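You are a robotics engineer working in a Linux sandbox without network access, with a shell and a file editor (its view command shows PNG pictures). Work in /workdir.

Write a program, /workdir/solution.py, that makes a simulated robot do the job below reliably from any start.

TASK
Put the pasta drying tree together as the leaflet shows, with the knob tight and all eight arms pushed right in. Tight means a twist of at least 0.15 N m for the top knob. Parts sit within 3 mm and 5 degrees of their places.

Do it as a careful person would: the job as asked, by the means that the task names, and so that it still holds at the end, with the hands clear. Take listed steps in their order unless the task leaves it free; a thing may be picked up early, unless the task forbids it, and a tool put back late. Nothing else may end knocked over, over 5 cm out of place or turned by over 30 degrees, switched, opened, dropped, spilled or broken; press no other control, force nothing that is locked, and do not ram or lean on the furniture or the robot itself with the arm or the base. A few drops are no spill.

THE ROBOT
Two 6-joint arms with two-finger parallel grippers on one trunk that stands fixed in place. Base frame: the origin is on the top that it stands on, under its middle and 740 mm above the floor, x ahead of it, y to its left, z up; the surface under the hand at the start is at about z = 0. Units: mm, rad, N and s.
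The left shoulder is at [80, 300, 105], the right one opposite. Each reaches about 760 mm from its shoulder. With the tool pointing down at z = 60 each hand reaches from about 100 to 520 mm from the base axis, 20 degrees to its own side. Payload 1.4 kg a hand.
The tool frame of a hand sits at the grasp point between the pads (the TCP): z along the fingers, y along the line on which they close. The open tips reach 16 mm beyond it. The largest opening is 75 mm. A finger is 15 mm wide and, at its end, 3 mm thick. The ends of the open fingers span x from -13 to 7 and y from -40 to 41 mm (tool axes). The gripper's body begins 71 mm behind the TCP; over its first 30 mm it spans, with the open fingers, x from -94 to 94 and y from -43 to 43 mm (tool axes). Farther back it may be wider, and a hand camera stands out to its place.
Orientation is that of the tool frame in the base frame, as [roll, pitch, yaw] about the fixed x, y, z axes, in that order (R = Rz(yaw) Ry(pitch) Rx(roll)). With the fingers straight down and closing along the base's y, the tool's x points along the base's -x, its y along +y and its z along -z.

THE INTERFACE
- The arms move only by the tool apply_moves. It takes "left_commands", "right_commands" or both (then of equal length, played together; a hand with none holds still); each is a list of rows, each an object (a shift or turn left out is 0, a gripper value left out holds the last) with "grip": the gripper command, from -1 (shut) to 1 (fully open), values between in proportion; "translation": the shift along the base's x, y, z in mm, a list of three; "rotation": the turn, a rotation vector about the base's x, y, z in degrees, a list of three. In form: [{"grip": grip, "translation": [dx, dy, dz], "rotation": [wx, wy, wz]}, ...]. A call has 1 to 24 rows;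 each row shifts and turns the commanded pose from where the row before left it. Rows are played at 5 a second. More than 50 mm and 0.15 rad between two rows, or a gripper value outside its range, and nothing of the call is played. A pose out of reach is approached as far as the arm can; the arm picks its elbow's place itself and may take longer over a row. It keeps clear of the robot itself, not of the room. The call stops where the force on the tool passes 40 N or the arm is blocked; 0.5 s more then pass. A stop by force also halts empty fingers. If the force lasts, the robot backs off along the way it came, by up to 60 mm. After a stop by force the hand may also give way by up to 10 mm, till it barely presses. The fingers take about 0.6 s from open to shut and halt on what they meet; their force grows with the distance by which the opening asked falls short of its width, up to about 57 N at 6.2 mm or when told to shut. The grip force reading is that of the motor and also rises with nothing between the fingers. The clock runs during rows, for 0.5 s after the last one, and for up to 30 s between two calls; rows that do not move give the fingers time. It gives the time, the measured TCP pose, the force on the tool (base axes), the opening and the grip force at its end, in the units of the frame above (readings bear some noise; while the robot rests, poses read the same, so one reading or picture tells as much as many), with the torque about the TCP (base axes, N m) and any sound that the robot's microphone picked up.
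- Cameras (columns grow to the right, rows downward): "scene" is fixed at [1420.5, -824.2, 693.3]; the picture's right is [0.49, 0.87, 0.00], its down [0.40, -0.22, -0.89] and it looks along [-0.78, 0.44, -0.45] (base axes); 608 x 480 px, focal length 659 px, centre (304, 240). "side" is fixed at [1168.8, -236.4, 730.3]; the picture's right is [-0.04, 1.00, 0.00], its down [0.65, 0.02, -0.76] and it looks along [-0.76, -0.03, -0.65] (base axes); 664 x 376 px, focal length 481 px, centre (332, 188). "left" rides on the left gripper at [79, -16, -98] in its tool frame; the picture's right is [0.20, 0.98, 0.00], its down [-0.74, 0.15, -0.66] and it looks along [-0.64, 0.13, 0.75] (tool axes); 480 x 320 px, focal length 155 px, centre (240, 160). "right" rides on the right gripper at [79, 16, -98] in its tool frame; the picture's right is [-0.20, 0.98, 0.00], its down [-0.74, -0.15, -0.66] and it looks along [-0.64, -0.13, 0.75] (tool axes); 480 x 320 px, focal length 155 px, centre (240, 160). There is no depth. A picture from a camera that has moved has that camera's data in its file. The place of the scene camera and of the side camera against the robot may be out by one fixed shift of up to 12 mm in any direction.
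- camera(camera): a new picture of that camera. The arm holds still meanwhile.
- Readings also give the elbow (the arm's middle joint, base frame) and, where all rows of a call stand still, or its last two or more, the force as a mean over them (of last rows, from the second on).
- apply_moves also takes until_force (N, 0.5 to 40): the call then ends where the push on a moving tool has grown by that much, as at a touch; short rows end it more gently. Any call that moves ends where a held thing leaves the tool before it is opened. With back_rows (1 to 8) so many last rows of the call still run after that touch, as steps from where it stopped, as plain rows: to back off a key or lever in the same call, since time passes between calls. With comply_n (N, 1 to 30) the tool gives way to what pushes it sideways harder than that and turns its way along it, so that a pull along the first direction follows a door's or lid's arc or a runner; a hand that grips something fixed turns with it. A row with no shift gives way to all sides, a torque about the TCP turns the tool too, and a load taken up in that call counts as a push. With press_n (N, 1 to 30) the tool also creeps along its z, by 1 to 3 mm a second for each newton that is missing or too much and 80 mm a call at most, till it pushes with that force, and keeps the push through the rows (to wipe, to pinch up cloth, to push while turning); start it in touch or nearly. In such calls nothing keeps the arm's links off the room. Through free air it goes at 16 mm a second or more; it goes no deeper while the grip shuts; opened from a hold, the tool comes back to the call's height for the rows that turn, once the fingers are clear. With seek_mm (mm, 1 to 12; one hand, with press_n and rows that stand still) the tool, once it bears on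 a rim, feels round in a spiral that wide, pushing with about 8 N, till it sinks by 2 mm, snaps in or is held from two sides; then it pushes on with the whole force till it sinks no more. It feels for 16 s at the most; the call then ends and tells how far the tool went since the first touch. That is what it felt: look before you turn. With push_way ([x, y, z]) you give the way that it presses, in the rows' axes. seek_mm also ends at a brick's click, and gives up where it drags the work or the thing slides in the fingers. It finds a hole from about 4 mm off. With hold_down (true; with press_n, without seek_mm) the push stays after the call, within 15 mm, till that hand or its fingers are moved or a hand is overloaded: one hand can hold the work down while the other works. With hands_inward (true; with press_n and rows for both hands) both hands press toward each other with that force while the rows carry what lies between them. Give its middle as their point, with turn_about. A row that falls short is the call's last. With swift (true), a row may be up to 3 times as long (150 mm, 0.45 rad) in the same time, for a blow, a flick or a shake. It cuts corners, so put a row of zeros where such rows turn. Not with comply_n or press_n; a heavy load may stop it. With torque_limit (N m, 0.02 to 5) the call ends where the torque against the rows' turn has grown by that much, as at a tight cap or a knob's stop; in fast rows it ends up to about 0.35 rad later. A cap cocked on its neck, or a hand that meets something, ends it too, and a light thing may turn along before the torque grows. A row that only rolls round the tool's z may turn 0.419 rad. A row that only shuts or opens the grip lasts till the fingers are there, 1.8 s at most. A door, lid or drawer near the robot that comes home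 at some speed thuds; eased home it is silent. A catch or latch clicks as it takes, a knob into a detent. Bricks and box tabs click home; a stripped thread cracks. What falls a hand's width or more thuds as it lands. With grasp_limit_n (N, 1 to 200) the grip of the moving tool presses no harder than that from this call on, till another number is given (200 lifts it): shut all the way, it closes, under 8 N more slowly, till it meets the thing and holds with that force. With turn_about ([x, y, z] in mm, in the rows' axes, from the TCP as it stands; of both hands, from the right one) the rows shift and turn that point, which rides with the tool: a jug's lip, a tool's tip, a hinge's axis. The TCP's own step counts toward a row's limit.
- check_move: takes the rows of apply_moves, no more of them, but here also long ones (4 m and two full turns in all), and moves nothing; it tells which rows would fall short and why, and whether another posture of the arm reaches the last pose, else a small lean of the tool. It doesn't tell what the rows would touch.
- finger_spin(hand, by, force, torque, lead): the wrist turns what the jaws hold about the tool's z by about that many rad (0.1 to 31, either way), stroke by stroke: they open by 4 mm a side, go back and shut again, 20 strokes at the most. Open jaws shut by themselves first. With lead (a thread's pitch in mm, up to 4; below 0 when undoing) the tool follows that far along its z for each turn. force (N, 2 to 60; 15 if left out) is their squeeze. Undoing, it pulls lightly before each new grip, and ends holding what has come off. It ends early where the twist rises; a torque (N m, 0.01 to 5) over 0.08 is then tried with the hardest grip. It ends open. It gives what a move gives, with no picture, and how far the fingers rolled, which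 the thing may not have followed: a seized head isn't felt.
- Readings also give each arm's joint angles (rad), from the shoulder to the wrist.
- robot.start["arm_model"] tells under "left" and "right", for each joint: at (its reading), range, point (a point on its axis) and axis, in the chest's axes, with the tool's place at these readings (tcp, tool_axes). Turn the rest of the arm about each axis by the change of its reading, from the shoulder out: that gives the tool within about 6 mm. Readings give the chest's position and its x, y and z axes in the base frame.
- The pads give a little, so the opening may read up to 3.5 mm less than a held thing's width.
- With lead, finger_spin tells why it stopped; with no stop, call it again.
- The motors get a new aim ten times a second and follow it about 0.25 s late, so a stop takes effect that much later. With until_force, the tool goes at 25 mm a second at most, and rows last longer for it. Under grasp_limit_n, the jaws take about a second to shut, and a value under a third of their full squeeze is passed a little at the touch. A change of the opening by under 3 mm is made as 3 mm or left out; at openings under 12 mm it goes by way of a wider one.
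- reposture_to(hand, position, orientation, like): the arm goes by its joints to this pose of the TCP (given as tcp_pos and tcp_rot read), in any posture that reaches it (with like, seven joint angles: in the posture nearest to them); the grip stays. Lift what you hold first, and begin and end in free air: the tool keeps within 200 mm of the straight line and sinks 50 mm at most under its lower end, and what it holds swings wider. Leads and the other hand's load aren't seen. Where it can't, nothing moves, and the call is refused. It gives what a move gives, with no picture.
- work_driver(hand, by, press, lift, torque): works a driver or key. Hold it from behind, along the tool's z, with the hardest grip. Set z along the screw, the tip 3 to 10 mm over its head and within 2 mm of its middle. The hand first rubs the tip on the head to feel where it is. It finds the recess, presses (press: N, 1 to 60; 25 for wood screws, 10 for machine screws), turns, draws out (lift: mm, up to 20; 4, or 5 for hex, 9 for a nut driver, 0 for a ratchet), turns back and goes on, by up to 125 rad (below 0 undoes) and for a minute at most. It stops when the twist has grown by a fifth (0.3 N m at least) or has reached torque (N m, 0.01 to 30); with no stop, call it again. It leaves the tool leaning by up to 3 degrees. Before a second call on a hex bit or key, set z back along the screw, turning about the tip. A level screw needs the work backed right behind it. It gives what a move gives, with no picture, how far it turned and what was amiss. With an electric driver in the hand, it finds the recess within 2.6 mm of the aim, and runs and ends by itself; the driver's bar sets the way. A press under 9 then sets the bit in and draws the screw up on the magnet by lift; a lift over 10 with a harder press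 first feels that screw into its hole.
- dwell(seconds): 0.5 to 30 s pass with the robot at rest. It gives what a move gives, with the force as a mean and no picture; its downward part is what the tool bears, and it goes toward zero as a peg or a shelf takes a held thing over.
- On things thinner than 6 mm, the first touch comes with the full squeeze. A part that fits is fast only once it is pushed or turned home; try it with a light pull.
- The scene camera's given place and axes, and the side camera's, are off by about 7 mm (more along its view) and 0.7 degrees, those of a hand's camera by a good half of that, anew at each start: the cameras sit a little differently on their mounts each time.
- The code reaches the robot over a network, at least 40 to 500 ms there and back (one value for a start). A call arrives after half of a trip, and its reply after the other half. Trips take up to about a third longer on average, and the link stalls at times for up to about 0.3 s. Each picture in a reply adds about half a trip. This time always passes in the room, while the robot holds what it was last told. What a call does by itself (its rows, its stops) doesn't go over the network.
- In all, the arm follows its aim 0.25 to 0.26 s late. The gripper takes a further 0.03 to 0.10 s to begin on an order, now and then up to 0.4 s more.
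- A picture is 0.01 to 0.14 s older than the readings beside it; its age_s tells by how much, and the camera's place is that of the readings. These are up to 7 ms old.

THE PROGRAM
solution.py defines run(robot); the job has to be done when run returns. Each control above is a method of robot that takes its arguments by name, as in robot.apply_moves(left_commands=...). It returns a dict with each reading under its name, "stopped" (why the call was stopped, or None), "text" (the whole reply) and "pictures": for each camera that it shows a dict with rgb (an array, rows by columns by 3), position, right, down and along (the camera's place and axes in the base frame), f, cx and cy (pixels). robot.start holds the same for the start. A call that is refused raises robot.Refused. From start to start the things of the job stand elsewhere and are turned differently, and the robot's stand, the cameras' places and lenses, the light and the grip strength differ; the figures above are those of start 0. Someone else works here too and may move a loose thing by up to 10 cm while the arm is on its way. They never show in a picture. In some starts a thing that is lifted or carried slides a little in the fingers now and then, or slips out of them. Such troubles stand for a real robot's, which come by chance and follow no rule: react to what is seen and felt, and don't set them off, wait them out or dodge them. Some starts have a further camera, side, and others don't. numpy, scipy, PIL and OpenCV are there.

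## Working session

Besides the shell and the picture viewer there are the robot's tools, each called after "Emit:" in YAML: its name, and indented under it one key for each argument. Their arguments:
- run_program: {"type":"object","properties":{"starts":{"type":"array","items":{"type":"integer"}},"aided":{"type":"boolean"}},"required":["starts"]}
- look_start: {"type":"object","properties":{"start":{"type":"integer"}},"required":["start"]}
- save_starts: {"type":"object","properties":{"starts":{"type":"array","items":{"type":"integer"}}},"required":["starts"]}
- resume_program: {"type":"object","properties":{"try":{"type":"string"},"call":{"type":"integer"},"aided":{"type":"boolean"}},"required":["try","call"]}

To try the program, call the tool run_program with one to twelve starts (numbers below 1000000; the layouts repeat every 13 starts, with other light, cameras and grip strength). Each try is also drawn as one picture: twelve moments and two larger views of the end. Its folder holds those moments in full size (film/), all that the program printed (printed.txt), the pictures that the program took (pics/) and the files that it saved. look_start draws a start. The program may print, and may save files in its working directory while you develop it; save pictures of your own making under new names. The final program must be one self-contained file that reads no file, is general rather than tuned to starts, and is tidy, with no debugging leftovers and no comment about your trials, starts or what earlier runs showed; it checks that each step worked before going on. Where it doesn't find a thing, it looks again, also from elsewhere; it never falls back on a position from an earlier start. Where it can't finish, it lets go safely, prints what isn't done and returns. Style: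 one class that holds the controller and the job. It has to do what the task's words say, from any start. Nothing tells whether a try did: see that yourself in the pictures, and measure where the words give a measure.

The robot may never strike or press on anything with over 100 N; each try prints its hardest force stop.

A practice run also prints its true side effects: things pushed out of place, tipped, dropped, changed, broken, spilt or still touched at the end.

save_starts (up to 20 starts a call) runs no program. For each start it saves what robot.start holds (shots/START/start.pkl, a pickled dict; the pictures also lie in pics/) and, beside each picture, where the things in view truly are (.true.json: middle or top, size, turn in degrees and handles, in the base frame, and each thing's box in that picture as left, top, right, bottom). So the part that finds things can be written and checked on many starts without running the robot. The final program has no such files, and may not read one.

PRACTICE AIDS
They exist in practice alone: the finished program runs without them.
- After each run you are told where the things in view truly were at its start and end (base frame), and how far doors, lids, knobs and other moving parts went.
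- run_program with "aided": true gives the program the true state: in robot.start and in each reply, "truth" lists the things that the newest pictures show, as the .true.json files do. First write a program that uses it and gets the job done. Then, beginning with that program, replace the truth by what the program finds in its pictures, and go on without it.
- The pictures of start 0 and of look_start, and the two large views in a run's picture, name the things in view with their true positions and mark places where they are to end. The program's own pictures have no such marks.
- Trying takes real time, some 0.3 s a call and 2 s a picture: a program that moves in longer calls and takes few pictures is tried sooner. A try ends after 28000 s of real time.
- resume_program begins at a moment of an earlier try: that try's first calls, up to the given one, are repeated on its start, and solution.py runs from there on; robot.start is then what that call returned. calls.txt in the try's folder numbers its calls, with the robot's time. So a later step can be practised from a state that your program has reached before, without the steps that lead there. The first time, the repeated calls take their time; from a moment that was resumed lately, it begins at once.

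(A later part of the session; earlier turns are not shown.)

```bash
cd /workdir && cat src/arms.py src/knob.py
```

```text
    # ------------------------------------------------------------ the arms of the tree

    SOCKETS = rz(circle(4)) @ shift(29, 0, 13) @ ry(np.pi / 2)  # at the mouth, with z outward and x downward
    DEPTH = 17

    def mouth(self, socket):
        return self.world.place(self.world.part[socket[0]]) @ self.SOCKETS[socket[1]]

    def aim_at(self, socket):
        """The pose of a dowel that is right in a socket, and the way out of there."""
        mouth = self.mouth(socket)
        return mouth @ shift(z=85 - self.DEPTH), 40 * mouth[:3, 2]

    def transfers(self, goals, starts):
        """What it costs to get a dowel to each rated goal from each rated start, directly or by way of the table."""
        leaving, taking = ([min(50, *(cost.min() for cost, _ in rated.values())) for rated in some]
                           for some in (goals, starts))
        direct = [[self.choose(self.world.dowels[0], start, goal)[0] for start in starts] for goal in goals]
        return np.minimum(direct, 40 + np.add.outer(leaving, taking))

    def pair(self):
        """The dowel and the socket to take next, such that those left over suit one another even if they come last."""
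        world = self.world
        sockets = [socket for socket, dowel in self.arms.items() if not dowel]
        due = [socket for socket in sockets if socket[0] == sockets[0][0]]
        for hand, dowel in self.held.items():
            if dowel:
                return dowel, min(due, key=lambda socket: self.twins(hand, *self.aim_at(socket))[1].min())
        dowels = [dowel for dowel in world.dowels if not dowel.fitted]
        for dowel in dowels:
            self.locate(dowel)

        def crowd(filled):
            return self.room.scene(dowels) + [(dowel.shape, self.aim_at(socket)[0]) for socket in filled]

        def rates_last(socket):
            others = set(due if socket in due else sockets) - {socket}
            return self.rates(dowels[0], *self.aim_at(socket), crowd(others))
        now = self.transfers([self.rates(dowels[-1], *self.aim_at(socket)) for socket in due],
                             [self.rates_here(loose) for loose in dowels])
        last = self.transfers([rates_last(socket) for socket in sockets],
                              [self.rates_here(loose, crowd(sockets)) for loose in dowels])
        last += 6 * ramp(np.array([norm((world.place(loose) - self.site)[:2, 3]) for loose in dowels]), 350, 150)

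        def total(choice):
            rest = np.delete(np.delete(last, choice[0], 0), choice[1], 1)
            return now[choice] + 0.7 * rest[linear_sum_assignment(rest)].sum()
        i, j = min(np.ndindex(now.shape), key=total)
        self.say('PAIR', sockets[i], world.dowels.index(dowels[j]), '%.1f' % now[i, j], last[linear_sum_assignment(last)].round()) #D
        return dowels[j], sockets[i]

    def add_arm(self):
        self.locate(self.world.part['post'])
        dowel, socket = self.pair()
        self.plant(self.fetch(dowel, *self.aim_at(socket)), socket)

    def plant(self, hand, socket):
        """Pushes the held dowel into a socket, following the tree as it gives way, until it goes no deeper."""
        world, dowel, hub = self.world, self.held[hand], self.world.part[socket[0]]
        mouth = self.mouth(socket)
        seat = inv(mouth) @ self.twin(hand, *self.aim_at(socket))
        tip, lift = apply(inv(seat), -self.DEPTH * EZ), 0.6

        def tool(depth):
            return self.mouth(socket) @ moved(seat, (-lift * (depth < 9), 0, self.DEPTH - depth)) @ inv(dowel.pose)

        def offset():
            """How far the dowel's tip is above, beside and inside the mouth."""
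            return apply(inv(self.mouth(socket)) @ world.place(dowel), tip) * [-1, 1, -1]

        def look():
            world.jog(hub, 0.9)
            world.jog(dowel, 0.4)
            self.look(*cameras)
            self.say('  pushed', offset(), self.truth_in(hub, self.SOCKETS[socket[1]])) #D
            return offset()[2]

        def push():
            """Pushes from just before the mouth. True if the tip gets to the bottom."""
            start, before = self.mouth(socket), 0
            self.ease(hand, tool(5))
            for count in range(11):
                depth = look()
                short, given = self.DEPTH - depth, -(inv(start) @ self.mouth(socket))[2, 3]
                self.say('   given %.1f' % given) #D
                if (short < 0.7 and given > 2) or (short < 2 and depth - before < 1 and given > 6):
                    return True
                if given > 20 or (depth < 0 and (given > 12 or count > 3)):
                    break
                goal, before = tool(depth + np.clip(13 - given, 1, 6)), depth
                self.slide(hand, blend(world.place(hand), goal, np.array(0.45)))
                self.settle(hand, goal, 0.8)
            return False

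        def insert():
            for _ in range(3):
                self.slide(hand, tool(-8))
                self.centre(hand, partial(tool, -8), tip, mouth[:3, 2], cameras)
                sag = self.sag[hand].copy()
                try:
                    if push():
                        return
                finally:
                    self.sag[hand] = sag
                self.slide(hand, moved(world.place(hand), (20 + max(offset()[2], 0)) * mouth[:3, 2]))
                look()
            raise Failure("an arm doesn't go right in")

        planned = tool(-30)
        self.travel(hand, planned, tool(25))
        self.examine(hand)
        across = unit(np.cross(world.place(world.cameras[hand])[:3, 3] - mouth[:3, 3], mouth[:3, 2]))
        cameras = self.watch(hand, apply(mouth, np.outer((2, 14, 40), EZ)),
                             [tool(-30), tool(25), tool(20) @ shift(z=-self.BACK)], 110,
                             lambda away: 3 * (away @ across) ** 2 - 3 * (away @ mouth[:3, 2] - 0.45) ** 2)
        self.expect(hub, *cameras)
        self.say('PLANT', hand, socket, cameras, offset(), ik(hand, tool(0)) / DEG) #D
        if gap(planned, tool(-30))[0] > 25 or gap(planned, tool(-30))[1] > 15 * DEG:
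            raise Failure('the tree has moved')
        try:
            self.slide(hand, tool(-24))
            insert()
        except Failure:
            if self.held[hand]:
                self.back_out(hand, tool(-30))
            world.jog(hub)
            raise
        pivot = self.SOCKETS[socket[1]] @ shift(z=-8)
        world.reset(dowel, hub, pivot @ ry(3 * DEG) @ shift(z=93 - self.DEPTH), sigmas((0.2, 0.2, 1.5), 0.1),
                    scatter(sigmas((0, 0, 0.3), (0.3, 0.3, 0)), shift(z=-76)))
        world.loosen(dowel, sigmas(0, (1, 1, 0)), world.place(hub) @ pivot)
        self.release(hand, self.gape(12, mouth[:3, 2]))
        world.jog(hub)
        self.expect(dowel, *cameras)
        self.say('PLANTED', socket, '%.1f' % self.depth(socket, dowel), self.truth_in(hub, self.SOCKETS[socket[1]])) #D
        self.arms[socket], dowel.fitted, self.checked = dowel, True, False

    def depth(self, socket, dowel):
        return -(inv(self.mouth(socket)) @ self.world.place(dowel) @ shift(z=-85))[2, 3]

    def check_arms(self):
        """Looks at each arm once more. It may have swung in its socket; if it is gone or has crept out, it has to be
        put in again."""
        world = self.world
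        for dowel in self.arms.values():
            world.loosen(dowel, sigmas((0, 0, 2.5), 0))
        seen = Counter()
        for socket, dowel in self.arms.items():
            for _ in range(4):
                if seen[dowel] < 2:
                    world.loosen(dowel, sigmas(0, (2, 0.5, 0)), self.mouth(socket) @ shift(z=-8))
                    seen.update(self.look_at(apply(self.mouth(socket), 70 * EZ), 170, 300))
        for socket, dowel in self.arms.items():
            self.say('CHECK', socket, seen[dowel], dowel.misses, '%.1f' % self.depth(socket, dowel), self.truth_in(world.part[socket[0]], self.SOCKETS[socket[1]])) #D
            gone = not seen[dowel] and dowel.misses > 1
            if gone or self.depth(socket, dowel) < self.DEPTH - 3.7:
                self.arms[socket], dowel.fitted = None, False
            if gone:
                world.lose(dowel)
        self.checked = True

    # ------------------------------------------------------------ the job

    def todo(self):
        """The steps that aren't done yet, in the leaflet's order."""
        part = self.world.part
        steps = [('look over the table', self.explored, self.explore),
                 ('lay the lower foot', part['lower foot'].fitted, self.lay_foot)]
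        steps += [(f'fit the {name}', part[name].fitted, self.start_knob if name == 'knob' else partial(self.fit, name))
                  for name in self.JOINTS]
        steps += [('tighten the knob', self.tight, self.tighten)]
        steps += [(f'push in arm {i + 1}', i < sum(map(bool, self.arms.values())), self.add_arm) for i in range(8)]
        steps += [('check the arms', self.checked, self.check_arms)]
        return [(name, step) for name, done, step in steps if not done]

    def recover(self):
        """Gets the arms out of the way after a failure, and takes a fresh look."""
        world = self.world
        if self.working:
            self.room.shunned[self.working[0]].append(self.working[1])
        self.call('dwell', seconds=1)
        with suppress(Failure):
            self.check_holds()
        if self.explored:
            for hand in HANDS:
                with suppress(Failure):
                    self.park(hand)
            self.look(*world.cameras)

    def finish(self):
        """Puts down what is still held and draws both arms back."""
        for hand in HANDS if self.explored else ():
            for _ in range(3):
                with suppress(Failure):
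                    if self.held[hand]:
                        self.put(hand, self.spots(self.held[hand], 400))
                    self.park(hand)
                    break

    def assemble(self):
        tries, failure = Counter(), None
        while (todo := self.todo()) and tries[todo[0][0]] < self.TRIES:
            name, step = todo[0]
            tries[name] += 1
            self.say('STEP', name, tries[name]) #D
            try:
                if failure:
                    self.recover()
                self.working = None
                step()
                self.room.forgive()
                failure = None
            except Failure as error:
                failure = error
                self.say('FAILURE', error) #D
        self.finish()
        if todo:
            print(f"Not done: {', '.join(name for name, _ in todo)}.", f'At the last try {failure}.' if failure else '')


def run(robot):
    Assembler(robot).assemble()

    # ------------------------------------------------------------ the knob

    KNOB_HOME, KNOB_GAPE, STEP = 292, 56, 5 * DEG
    KNOB_GRASPS = shift(z=22) @ ry(np.pi - np.arange(50, 95, 10) * DEG)
    TIGHT, DRAG = 0.25, 0.10  # N m: the twist aimed for, and the least that the wrists' friction adds to its reading

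    def arc(self, hand, axis, grasps):
        """The tool poses, in clockwise order, of the grasp that can go farthest round an upright axis."""
        count = round(2 * np.pi / self.STEP)
        tools = axis @ rz(-circle(count))[:, None] @ grasps
        flat, scene = tools.reshape(-1, 4, 4), self.room.scene([self.world.part['knob']])
        cost = self.strain(hand, np.array([flat, moved(flat, 22 * EZ)]), self.KNOB_GAPE, scene)
        runs = np.zeros((2 * count, len(grasps)), int)
        for i, row in enumerate(np.tile(cost.reshape(count, -1) < max(4, cost.min() + 3), (2, 1))):
            runs[i] = (runs[i - 1] + 1) * row
        end, best = np.unravel_index(runs.argmax(), runs.shape)
        return tools[np.arange(end - min(runs.max(), 26) + 1, end + 1) % count, best]

    def start_knob(self):
        """Sets the knob on its stud and gives it a first turn."""
        world, joint = self.world, self.JOINTS['knob']
        knob, post = world.part['knob'], world.part['post']
        self.locate(post)
        top = world.place(post) @ joint.seat
        hand = self.fetch(knob, top, 22 * EZ)
        arc = self.arc(hand, top, inv(knob.pose)[None])
        ends = np.array([arc @ shift(z=-self.BACK)])
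        arc = arc[:1 + np.flatnonzero(np.isfinite(self.strain(hand, ends, self.KNOB_GAPE, None))).max(initial=-1)][-13:]
        self.say('first turn', len(arc)) #D
        if len(arc) < 5:
            self.put(hand, self.spots(knob, 400))
            raise Failure("the knob can't be turned as it is held")
        seats = inv(world.place(post)) @ arc @ knob.pose
        cameras = self.mate(hand, joint, seats[0])
        with suppress(Failure):
            self.slide(hand, *(world.place(post) @ moved(seats[1:], -2 * EZ) @ inv(knob.pose)))
        self.seat(knob, joint, cameras)

    def brace(self, hand, reserved):
        """The best grasp for holding the post still, clear of reserved balls, and its cost."""
        post = self.world.part['post']
        poses, _, costs, _ = post.shape.grasps
        grasps = (post.shape.symmetries[:, None] @ poses).reshape(-1, 4, 4)
        tools = self.world.place(post) @ grasps
        cost = np.tile(costs, 4) + self.fitness(hand, tools, 0.1 * EZ, 28, self.room.scene([post]))
        if (fit := np.isfinite(cost)).any():
            cost[fit] -= 0.3 * self.room.rooms(hand, ik(hand, tools[fit]), hand_balls(hand, 50), None, [reserved])[:, 3]
        return cost.min(), grasps[cost.argmin()]

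    def tighten(self):
        """Screws the knob down with one hand while the other holds the post."""
        world, knob, plans = self.world, self.world.part['knob'], []
        self.locate(knob)
        for hand in HANDS:
            if len(arc := self.arc(hand, world.place(knob), self.KNOB_GRASPS)):
                cost, grasp = self.brace(OTHER[hand], self.arm_at(hand, arc[::3]))
                plans.append((cost + 150 / len(arc) + 3 * len(self.room.shunned[hand]), hand, grasp))
                self.say('TIGHTEN', hand, len(arc), cost) #D
        cost, hand, grasp = min(plans, key=lambda plan: plan[0], default=(np.inf, None, None))
        if np.isinf(cost):
            raise Failure('there is no way to turn the knob')
        self.grip(hand, self.KNOB_GAPE)
        self.park(hand)
        self.take(OTHER[hand], world.part['post'], grasp, 28, 50, 40)
        self.bracing = OTHER[hand]
        try:
            self.visit_knob(hand)
        finally:
            self.bracing = None
            self.release(OTHER[hand], 50)
            world.jog(knob)
        self.tight = True

    def visit_knob(self, hand):
        """Brings the fingers round the knob, screws it down and takes them away again."""
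        world, knob = self.world, self.world.part['knob']
        arc = inv(world.place(knob)) @ self.arc(hand, world.place(knob), self.KNOB_GRASPS)
        self.say('arc', len(arc)) #D
        if len(arc) < 6:
            self.working = hand, self.posture(hand)
            raise Failure('there is no room to turn the knob')
        middle = len(arc) // 2
        entries = np.array([moved(arc[middle] @ shift(z=-back), up * EZ) for back, up in ((30, 30), (0, 40), (50, 0))])
        entry = entries[self.strain(hand, world.place(knob) @ entries[None], 75, self.room.scene()).argmin()]
        self.travel(hand, world.place(knob) @ entry, world.place(knob) @ arc[middle])
        world.jog(knob)
        self.expect(knob, hand)
        try:
            self.slide(hand, *(world.place(knob) @ np.array([entry, *arc[middle::-1]])))
            self.screw(hand, arc)
        finally:
            self.grip(hand, self.KNOB_GAPE)
            at = gap(world.place(knob) @ arc, world.place(hand))[1].argmin()
            way = arc[np.linspace(at, middle, abs(at - middle) + 1).astype(int)]
            self.back_out(hand, *(world.place(knob) @ np.array([*way, entry])))

    def screw(self, hand, arc):
        """Turns the knob stroke by stroke, from the arc's start, until both wrists feel that it is tight."""
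        world, knob = self.world, self.world.part['knob']
        drags, hard = [self.DRAG], 0
        for _ in range(round(10 * 2 * np.pi / self.STEP / (len(arc) - 1))):
            world.jog(knob, 0.5)
            world.loosen(knob, sigmas((0, 0, 0.1), 0))
            self.expect(knob, hand)
            self.realign(hand)
            self.home_in(hand, world.place(knob) @ arc[0], 2.5, 3.5, 4.5)
            self.say(' stroke', untwist(inv(world.place(knob) @ arc[0]) @ world.place(hand)) * U, knob.pose[:3, 3], self.true('knob')) #D
            if not 29 < self.grip(hand, 0, 45 if hard < 2 else 200) < 37:
                if world.opening[hand] < 20 and knob.misses > 1:
                    world.lose(knob)
                raise Failure('the fingers missed the knob')
            down = knob.pose[2, 3] < self.KNOB_HOME + 1.8
            for stretch in np.array_split(arc[1:], len(arc) // 6 if down or hard else 1):
                self.slide(hand, *(world.place(knob) @ stretch), pace=30)
                reading = (self.reply[hand + '_moment'][2] - self.reply[OTHER[hand] + '_moment'][2]) / 2
                torque = reading - max(self.DRAG, np.median(drags))
                self.say('   twist %.2f' % torque, self.reply[hand + '_moment'][2], self.reply[OTHER[hand] + '_moment'][2], self.reply[hand + '_ft_force']) #D
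                if (down or hard > 1) and torque > (self.TIGHT if hard < 5 else 0.7 * self.TIGHT):
                    return
            self.grip(hand, self.KNOB_GAPE)
            if torque > 0.1:
                hard += 1
            else:
                drags.append(reading)
            knob.pose[2, 3] = max(knob.pose[2, 3] - (len(arc) - 1) * self.STEP / (2 * np.pi), self.KNOB_HOME - 0.3)
            self.slide(hand, *(world.place(knob) @ arc[-2::-1]), pace=40)
        raise Failure("the knob doesn't get tight")
```

```bash
cd /workdir && cat src/control.py
```

```text
# ---------------------------------------------------------------- the controller and the job

class Failure(Exception):
    """A step didn't work."""


class NoWay(Failure):
    """An arm can't get to where it is wanted."""


# A part's seat is a pose in its base's frame. Coming from above, it meets the base at the height of the mouth when
# it is still depth above that seat, and passes over the base from clear on. Seated, it can turn by play degrees.
Joint = namedtuple('Joint', 'base seat mouth depth clear play')


class Assembler:
    """Drives the two arms and builds the tree."""

    JOINTS = {'upper foot': Joint('lower foot', rz(np.pi / 2), 30, 30, 30, (0, 0, 0.3)),
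              'post': Joint('upper foot', shift(z=2), 30, 28, 28, (1, 1, 0.4)),
              'pale hub': Joint('post', shift(z=208), 290, 82, 92, (0.2, 0.2, 0.5)),
              'collar': Joint('post', shift(z=234), 290, 56, 66, (0, 0, 0)),
              'dark hub': Joint('post', shift(z=264) @ rz(np.pi / 4), 290, 26, 36, (0.2, 0.2, 0.5)),
              'knob': Joint('post', shift(z=298), 300, 2, 10, (0.2, 0.2, 0))}
    ASIDE = np.array([0, 0, 1.5, -1.5, 1.2j, -1.2j, 3, -3])  # along and across the line of sight
    TRIES = 8

    DITHER = np.repeat([1.55, -1.42, 1.29, -1.17, 1.05, -0.94, 0.83, -0.72, 0.6, -0.45, 0, 0], 2)[:-1]
    DITHER_WAYS = np.array([1, 1, -1, 1, -1, 1])
    PARKED = {hand: DEG * np.array([(azimuth, *bend, 72, 0, 0) for bend in ((-12, 65), (-30, 65), (15, 60))
                                    for azimuth in ways])
              for hand, ways in zip(HANDS, ((10, 30, 55), (-25, -10, -40, -60)))}
    STATIONS = {'right': ((-30, -1), (0, -1), (30, -1), (25, 1), (-10, 1), (-45, 1)),
                'left': ((-70, -1), (-40, -1), (-10, -1), (20, -1))}

    def __init__(self, robot):
        self.robot, self.reply = robot, robot.start
        self.rng = np.random.default_rng(0)
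        self.world = World(robot.start, self.rng)
        self.room = Room(self.world, self.rng)
        self.overheads = [camera for camera in self.world.cameras if camera not in HANDS]
        self.aim = {hand: read_pose(robot.start, hand) for hand in HANDS}
        self.sag, self.adrift = {hand: np.zeros(6) for hand in HANDS}, set()
        self.held, self.width = dict.fromkeys(HANDS), {}
        self.bracing = self.working = self.site = None
        self.arms = dict.fromkeys((hub, i) for hub in ('pale hub', 'dark hub') for i in range(4))
        self.explored = self.tight = self.checked = False

    # ------------------------------------------------------------ moving

    def call(self, name, **arguments):
        try:
            self.reply = getattr(self.robot, name)(**arguments)
        except self.robot.Refused as refused:
            raise Failure(str(refused)) from refused
        for hand in HANDS:
            self.world.read(hand, ik(hand, read_pose(self.reply, hand)))
            self.world.opening[hand] = self.reply[hand + '_gripper_width']
        return self.reply

    def rows(self, hand, commands):
        """The rows for joint commands, rounded as the robot takes them, and the commanded pose at which they end."""
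        aim, rows = self.aim[hand], []
        for T in fk(hand, commands):
            step, turn = (T - aim)[:3, 3].round(1), (rotvec(T @ inv(aim)) / DEG).round(2)
            aim = pose(Rotation.from_rotvec(turn * DEG).as_matrix() @ aim[:3, :3], aim[:3, 3] + step)
            rows.append({'translation': step.tolist(), 'rotation': turn.tolist()})
        return rows, aim

    def send(self, hand, rows, aim, **options):
        """Plays rows that end at a commanded pose. False if they are cut short, which leaves that pose adrift."""
        reply = self.call('apply_moves', **{hand + '_commands': rows}, **options)
        halted = reply['stopped'] or 'out of reach' in reply['text']
        self.aim[hand] = read_pose(reply, hand) if halted else aim
        if halted:
            self.adrift.add(hand)
        return not halted and 'leant on' not in reply['text']

    def play(self, hand, commands, vetted=True):
        """Plays joint commands, one for each row; long steps are split."""
        q = np.vstack([ik(hand, self.aim[hand]), np.clip(commands, Q_LOW + 0.02, Q_HIGH - 0.02)])
        far, turn = gap(fk(hand, q[:-1]), fk(hand, q[1:]))
        splits = np.ceil(np.maximum(far / 46, turn / 0.138) + 1e-9)
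        times = np.concatenate([i + np.arange(1, n + 1) / n for i, n in enumerate(splits)])
        q = np.array([np.interp(times, np.arange(len(q)), joint) for joint in q.T]).T
        for first in range(0, len(q), 24):
            batch = q[first:first + 24]
            if vetted:
                self.vet(hand, batch)
            played = self.send(hand, *self.rows(hand, batch))
            self.check_holds()
            if not played:
                raise Failure(f'a move of the {hand} arm was hindered')

    def vet(self, hand, commands):
        """Asks the robot about moves that pass close to itself, and keeps farther from what it objects to."""
        world, room = self.world, self.room
        if room.rooms(hand, commands, hand_balls(hand, 75), None, [world.arm_balls(OTHER[hand])]).min() < 40:
            text = self.robot.check_move(**{hand + '_commands': self.rows(hand, commands)[0]})['text']
            short = re.search(r'fall short: row (\d+)', text)
            if short:
                if 'other arm' in text:
                    room.elbow_room += 10
                else:
                    room.body_room += 3
                    room.refused[hand].append(ik(hand, world.arm(hand, commands[int(short.group(1)) - 1])[0]))
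                raise NoWay(f'the {hand} arm would come too near the robot')

    def check_holds(self):
        for hand, part in self.held.items():
            if part and self.world.opening[hand] < self.width[hand] - 5:
                self.held[hand] = None
                self.world.lose(part)
                raise Failure(f'the {part.name} slipped out of the fingers')

    def effort(self, hand, q):
        """How far the command has to lie beyond the readings to carry the load."""
        frames, part, torque = chain(hand, q), self.held[hand], 0
        if part:
            torque = torques(frames, apply(frames[-1] @ part.pose, part.shape.middle), part.shape.weight * EZ)
        return SAG + self.sag[hand] + torque / STIFFNESS

    def track(self, hand, readings):
        """Commands that lead the readings by the joints' friction."""
        q = self.world.joints[hand]
        lead = np.clip((ik(hand, self.aim[hand]) - self.effort(hand, q) - q) / friction(hand, q), -1, 1)
        commands = []
        for wanted in readings:
            lead, q = np.clip(lead + (wanted - q) / (0.12 * DEG), -1, 1), wanted
            commands.append(q + self.effort(hand, q) + friction(hand, q) * lead)
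        return np.array(commands)

    def follow(self, hand, path, pace=42.0, vetted=True):
        """Goes through true joint angles, slowly at both ends."""
        readings = np.array([self.world.joints[hand]] + [self.world.readings_for(hand, T) for T in fk(hand, path[1:])])
        marks = np.r_[0, np.cumsum(norm(np.diff(readings, axis=0) * JOINT_REACH) + 1e-6)]
        stops = [0.0]
        while stops[-1] < marks[-1]:
            stops.append(stops[-1] + min(pace, 8 + stops[-1], 5 + 0.45 * (marks[-1] - stops[-1])))
        stops += [marks[-1]] * 2
        if marks[-1] > 0.5:
            readings = np.array([np.interp(stops[1:], marks, joint) for joint in readings.T]).T
            self.play(hand, self.track(hand, readings), vetted)

    def slide(self, hand, *poses, pace=18.0, vetted=True):
        """Goes in straight lines through true tool poses."""
        stops = [self.world.place(hand)]
        for T in poses:
            stops += list(blend(stops[-1], T, np.linspace(0, 1, int(gap(stops[-1], T)[0] / 15) + 2)[1:]))
        self.follow(hand, ik(hand, np.array(stops)), pace, vetted)

    def back_out(self, hand, *poses):
        """Slides out of a tight place, as far as the robot allows, and goes on if that is cut short."""
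        for _ in range(3):
            with suppress(Failure):
                return self.slide(hand, *poses, vetted=False)

    def shake(self, hand, readings, lag=0):
        """Goes to some readings with a dying shake, which frees the joints of their friction."""
        strokes = np.outer(self.DITHER, friction(hand, readings) * self.DITHER_WAYS)
        self.play(hand, readings + self.effort(hand, readings) + strokes + lag)

    def realign(self, hand):
        """If a move was cut short, finds the commanded pose again from where a shake leaves the arm."""
        if hand in self.adrift:
            self.sag[hand] = np.zeros(6)
            self.shake(hand, self.world.joints[hand])
            self.aim[hand] = fk(hand, self.world.joints[hand] + self.effort(hand, self.world.joints[hand]))
            self.adrift.discard(hand)

    def settle(self, hand, T, learning=0.6):
        """Comes to rest at a true pose, and learns from what is left how far the joints sag there."""
        wanted = self.world.readings_for(hand, T)
        self.shake(hand, wanted)
        self.sag[hand] += learning * np.clip(wanted - self.world.joints[hand], -DEG, DEG)

    def home_in(self, hand, T, *limits):
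        """Settles at a true pose once for each limit that the hand is farther off than, in mm or in degrees."""
        for limit in limits:
            miss, turn = gap(self.world.place(hand), T)
            if miss > limit or turn > limit * DEG:
                self.settle(hand, T)

    def ease(self, hand, T):
        """Goes a short way straight to a true pose, without lagging aside."""
        wanted = self.world.readings_for(hand, T)
        self.shake(hand, wanted, np.outer(ramp(np.arange(len(self.DITHER)), 13, 0), self.world.joints[hand] - wanted))

    def centre(self, hand, tool, tip, way, cameras):
        """Lines up the held part's tip with a way that it is to go; tool gives the pose for that, as last seen."""
        def miss():
            point = apply(self.held[hand].pose, tip)
            return norm(np.cross(apply(self.world.place(hand), point) - apply(tool(), point), way))
        for _ in range(3):
            for _ in range(3):
                self.settle(hand, tool())
                if miss() < 0.9:
                    break
            self.look(*cameras)
            self.say('  centred %.1f' % miss()) #D
            if miss() < 1.2:
                break

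    def approach(self, hand, T, way):
        """Comes to a true pose along a way, and on the last stretch makes up for what the arm lags."""
        self.slide(hand, moved(T, -1.5 * way), moved(T, -way))
        self.sag[hand] += np.clip(self.world.readings_for(hand, moved(T, -way)) - self.world.joints[hand], -DEG, DEG)
        self.slide(hand, T)

    def grip(self, hand, opening, force=200):
        self.send(hand, [{'grip': float(np.clip(opening / 37.5 - 1, -1, 1))}] * 2, self.aim[hand], grasp_limit_n=force)
        return self.world.opening[hand]

    def posture(self, hand):
        return ik(hand, self.world.place(hand))

    def carried(self, hand, opening):
        """The balls of a hand and of what it holds, in the tool's frame."""
        part, balls = self.held[hand], [hand_balls(hand, opening)]
        if part:
            balls.append(np.column_stack([carry(part.pose, part.shape.balls), part.shape.balls[:, 3]]))
        return np.vstack(balls)

    def arm_at(self, hand, tools):
        """The balls of an arm and of what it holds, at these tool poses."""
        centres, radii = arm_balls(chain(hand, ik(hand, np.array(tools))), self.carried(hand, 75))
        return centres.reshape(-1, 3), np.tile(radii, len(tools))

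    def freedom(self, hand, reserved=()):
        """The room that an arm has at any joint angles, as things stand and with some balls reserved."""
        return partial(self.room.rooms, hand, carried=self.carried(hand, self.world.opening[hand]),
                       scene=self.room.scene([self.held[hand]]), others=[self.world.arm_balls(OTHER[hand]), *reserved])

    def go(self, hand, goal):
        """Goes to true joint angles by a free way; if the tree is missed at its place, it is looked for first."""
        foot = self.world.part['lower foot']
        if foot.fitted and not foot.known:
            self.look(*self.overheads)
        for _ in range(4):
            path = self.room.route(self.posture(hand), goal, self.freedom(hand))
            if path is None:
                break
            self.sag[hand] *= np.exp(-norm(path[-1] - path[0]))
            with suppress(NoWay):
                self.follow(hand, path)
                return self.realign(hand)
        raise NoWay(f'there is no free way for the {hand} arm')

    def park(self, hand, reserved=()):
        """Draws an arm up and out of the other one's way."""
        rooms = np.minimum(self.freedom(hand, reserved)(self.PARKED[hand]), (30, 30, 30, 45))
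        self.go(hand, self.PARKED[hand][(3 * rooms[:, :3].min(1) + rooms[:, 3]).argmax()])

    def travel(self, hand, *tools):
        """Goes to the first of some tool poses; the other arm makes room for all of them, unless it is bracing."""
        q, other = ik(hand, np.array(tools)), OTHER[hand]
        self.working = hand, q[-1]
        if self.bracing != other:
            if self.freedom(hand)(q)[:, 3].min() > 20:
                with suppress(NoWay):
                    return self.go(hand, q[0])
            reserved = [self.arm_at(hand, tools)]
            try:
                self.park(other, reserved)
            except NoWay:
                self.park(hand)
                self.park(other, reserved)
        self.go(hand, q[0])

    # ------------------------------------------------------------ looking

    def snap(self, camera):
        return self.world.develop(camera, self.robot.camera(camera=camera)['pictures'][camera])

    def look(self, *cameras):
        """Takes pictures; gives the parts that they show where these are thought to be."""
        return set().union(*(self.world.see(camera, self.snap(camera)) for camera in cameras))

    def expect(self, part, *cameras):
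        """True if a part, or the tree that it is built into, shows in its place; a dowel may lie askew there. If it
        plainly isn't there, the step fails."""
        world, root = self.world, part.root()
        signs = {other for other in world.family(root) if part.fitted and other.fitted} | {part}
        for _ in range(3):
            if signs & self.look(*cameras):
                return True
            if part in world.dowels:
                world.loosen(part, sigmas((2.5, 2.5, 1), (2, 2, 0)))
        if part.misses > 1:
            self.look(*self.overheads)
        if part.misses > 1:
            if not part.fitted:
                world.lose(root if root.misses > 1 and not root.fitted else part)
            raise Failure(f"the {part.name} isn't where it was")
        return False

    def view(self, hand, targets, near, far, liking, reserved=()):
        """Takes a hand's camera to where it shows these points, clear of reserved balls. True if it got there."""
        candidates = self.room.viewpoints(hand, targets.mean(0), near, far, liking)[:350]
        if not len(candidates):
            return False
        candidates = candidates[self.freedom(hand, reserved)(candidates).min(1) > 18][:40]
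        shown = [self.world.shows(hand, T, targets) for T in fk(hand, candidates)]
        for i in np.argsort(np.arange(len(shown)) / 120 - np.array(shown))[:3]:
            if shown[i] >= 0.5:
                with suppress(NoWay):
                    self.go(hand, candidates[i])
                    return True
        return False

    def overlook(self, place, near, far, side=0 * EZ):
        """Takes the nearest hand that can to where it looks down on a place, best from one side. Gives that hand."""
        ring = place + 40 * rz(circle(6))[:, :3, 0]
        for hand in sorted(HANDS, key=lambda hand: norm(BASE[hand] - place) + 1000 * bool(self.held[hand])):
            if self.view(hand, ring, near, far, lambda away: 3 * away @ (EZ + side)):
                return hand
        return None

    def look_at(self, place, near=200, far=330):
        """Looks down on a place; gives the parts seen."""
        hand = self.overlook(place, near, far)
        return self.chart(hand, self.snap(hand)) if hand else set()

    def scout(self, place, near=250, far=450, sought=()):
        """Looks at a place from all round, and maps the room anew. Gives a finder for each picture."""
        finders = []
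        for side in rz(circle(4))[:, :3, 0]:
            if hand := self.overlook(place, near, far, 0.6 * side):
                self.chart(hand, picture := self.snap(hand))
                finders.append(self.world.finder(hand, picture, sought))
        self.room.remap()
        return finders

    def locate(self, part):
        """Looks for a thing until its place is known: where it was last, at patches that weren't made out, and
        all over the table. A part that has strayed may lean on others, and is looked at from all round."""
        world, room, root = self.world, self.room, part.root()
        if root.known and not root.strayed:
            return
        last = apply(world.place(root), root.shape.middle) * [1, 1, 0]
        self.look(*world.cameras)
        cells = [np.r_[cell, 0] for cell in room.cells[::20, ::20][room.table[::20, ::20] > 0]]
        hints = [hint for some in world.hints.values() for hint in some if room.lookup(room.table, hint[None, :2]) > 0]
        hints, cells = (sorted(some, key=lambda place: norm(place - last)) for some in (hints, cells))
        likely = [last] * root.strayed + hints
        for i, place in enumerate(likely + cells):
            self.say('SEARCH', root.name, place, root.known) #D
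            if not root.known:
                self.look_at(place)
            if root.strayed and len(world.family(root)) == 1 and (root.known or i < min(3, len(likely))):
                self.trace(root, apply(world.place(root), root.shape.middle) if root.known else place)
            if root.known:
                root.strayed = False
                return
        raise Failure(f"the {root.name} isn't to be found")

    def trace(self, part, place):
        """Finds how a part lies near a place, even if it isn't flat on the table."""
        world, room = self.world, self.room
        if finders := self.scout(place * [1, 1, 0], 200, 330, [part]):
            litter = Litter(part.shape, finders, place, partial(room.lookup, room.top), room.scene([part]), self.rng)
            T = litter.find([world.place(part)] if part.known else [])
            self.say('TRACE', part.name, part.known, len(finders), T is not None and (apply(T, part.shape.middle), T[2, :3])) #D
            if T is not None:
                world.lay(part, T, sigmas(1.5, 1.5))

    def rise(self, hand):
        """Goes up from the start, leaning the tool as the wrist needs it. An arm that is swung aside keeps its hand
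        narrow and turned away from the middle of the table."""
        start, azimuth = read_pose(self.reply, hand), self.world.joints[hand][0]
        facing = rz(azimuth)
        heights = np.linspace(start[2, 3], 345, 12)
        lean = facing @ ry(-np.interp(heights, (start[2, 3], 250, 345), (0, 34, 55)) * DEG) @ inv(facing)
        commands = ik(hand, moved(lean @ pose(start[:3, :3]), start[:3, 3] + np.outer(heights - start[2, 3], EZ)))
        commands += azimuth * np.outer(ramp(np.arange(12), -1, 2), (0.15, 0, 0, 0, -0.16, -0.6))
        self.grip(hand, 4)
        self.play(hand, np.vstack([commands[:1], commands, commands[-1:], commands[-1:]]))

    def chart(self, camera, picture):
        self.room.note(camera, picture)
        return self.world.see(camera, picture)

    def explore(self):
        """Finds the parts and maps the table, sweeping each hand's camera over it from above all that stands there."""
        world = self.world
        for camera in world.cameras if not self.room.views else ():
            picture = world.develop(camera, self.robot.start['pictures'][camera])
            world.see(camera, picture)
            if camera not in HANDS:
                self.room.note(camera, picture)
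        for hand in HANDS:
            if world.place(hand)[2, 3] < 300:
                self.rise(hand)
            self.grip(hand, 75)
        for camera in world.cameras:
            self.look(camera) if camera in HANDS else self.chart(camera, self.snap(camera))
        for hand, stations in self.STATIONS.items():
            for azimuth, side in stations:
                with suppress(NoWay):
                    goal = np.array([azimuth, 1, 72, 75, -29 * side, 108 * side]) * DEG
                    self.follow(hand, np.array([self.posture(hand), goal]), 60)
                    self.chart(hand, self.snap(hand))
        self.room.remap()
        self.explored = True
```

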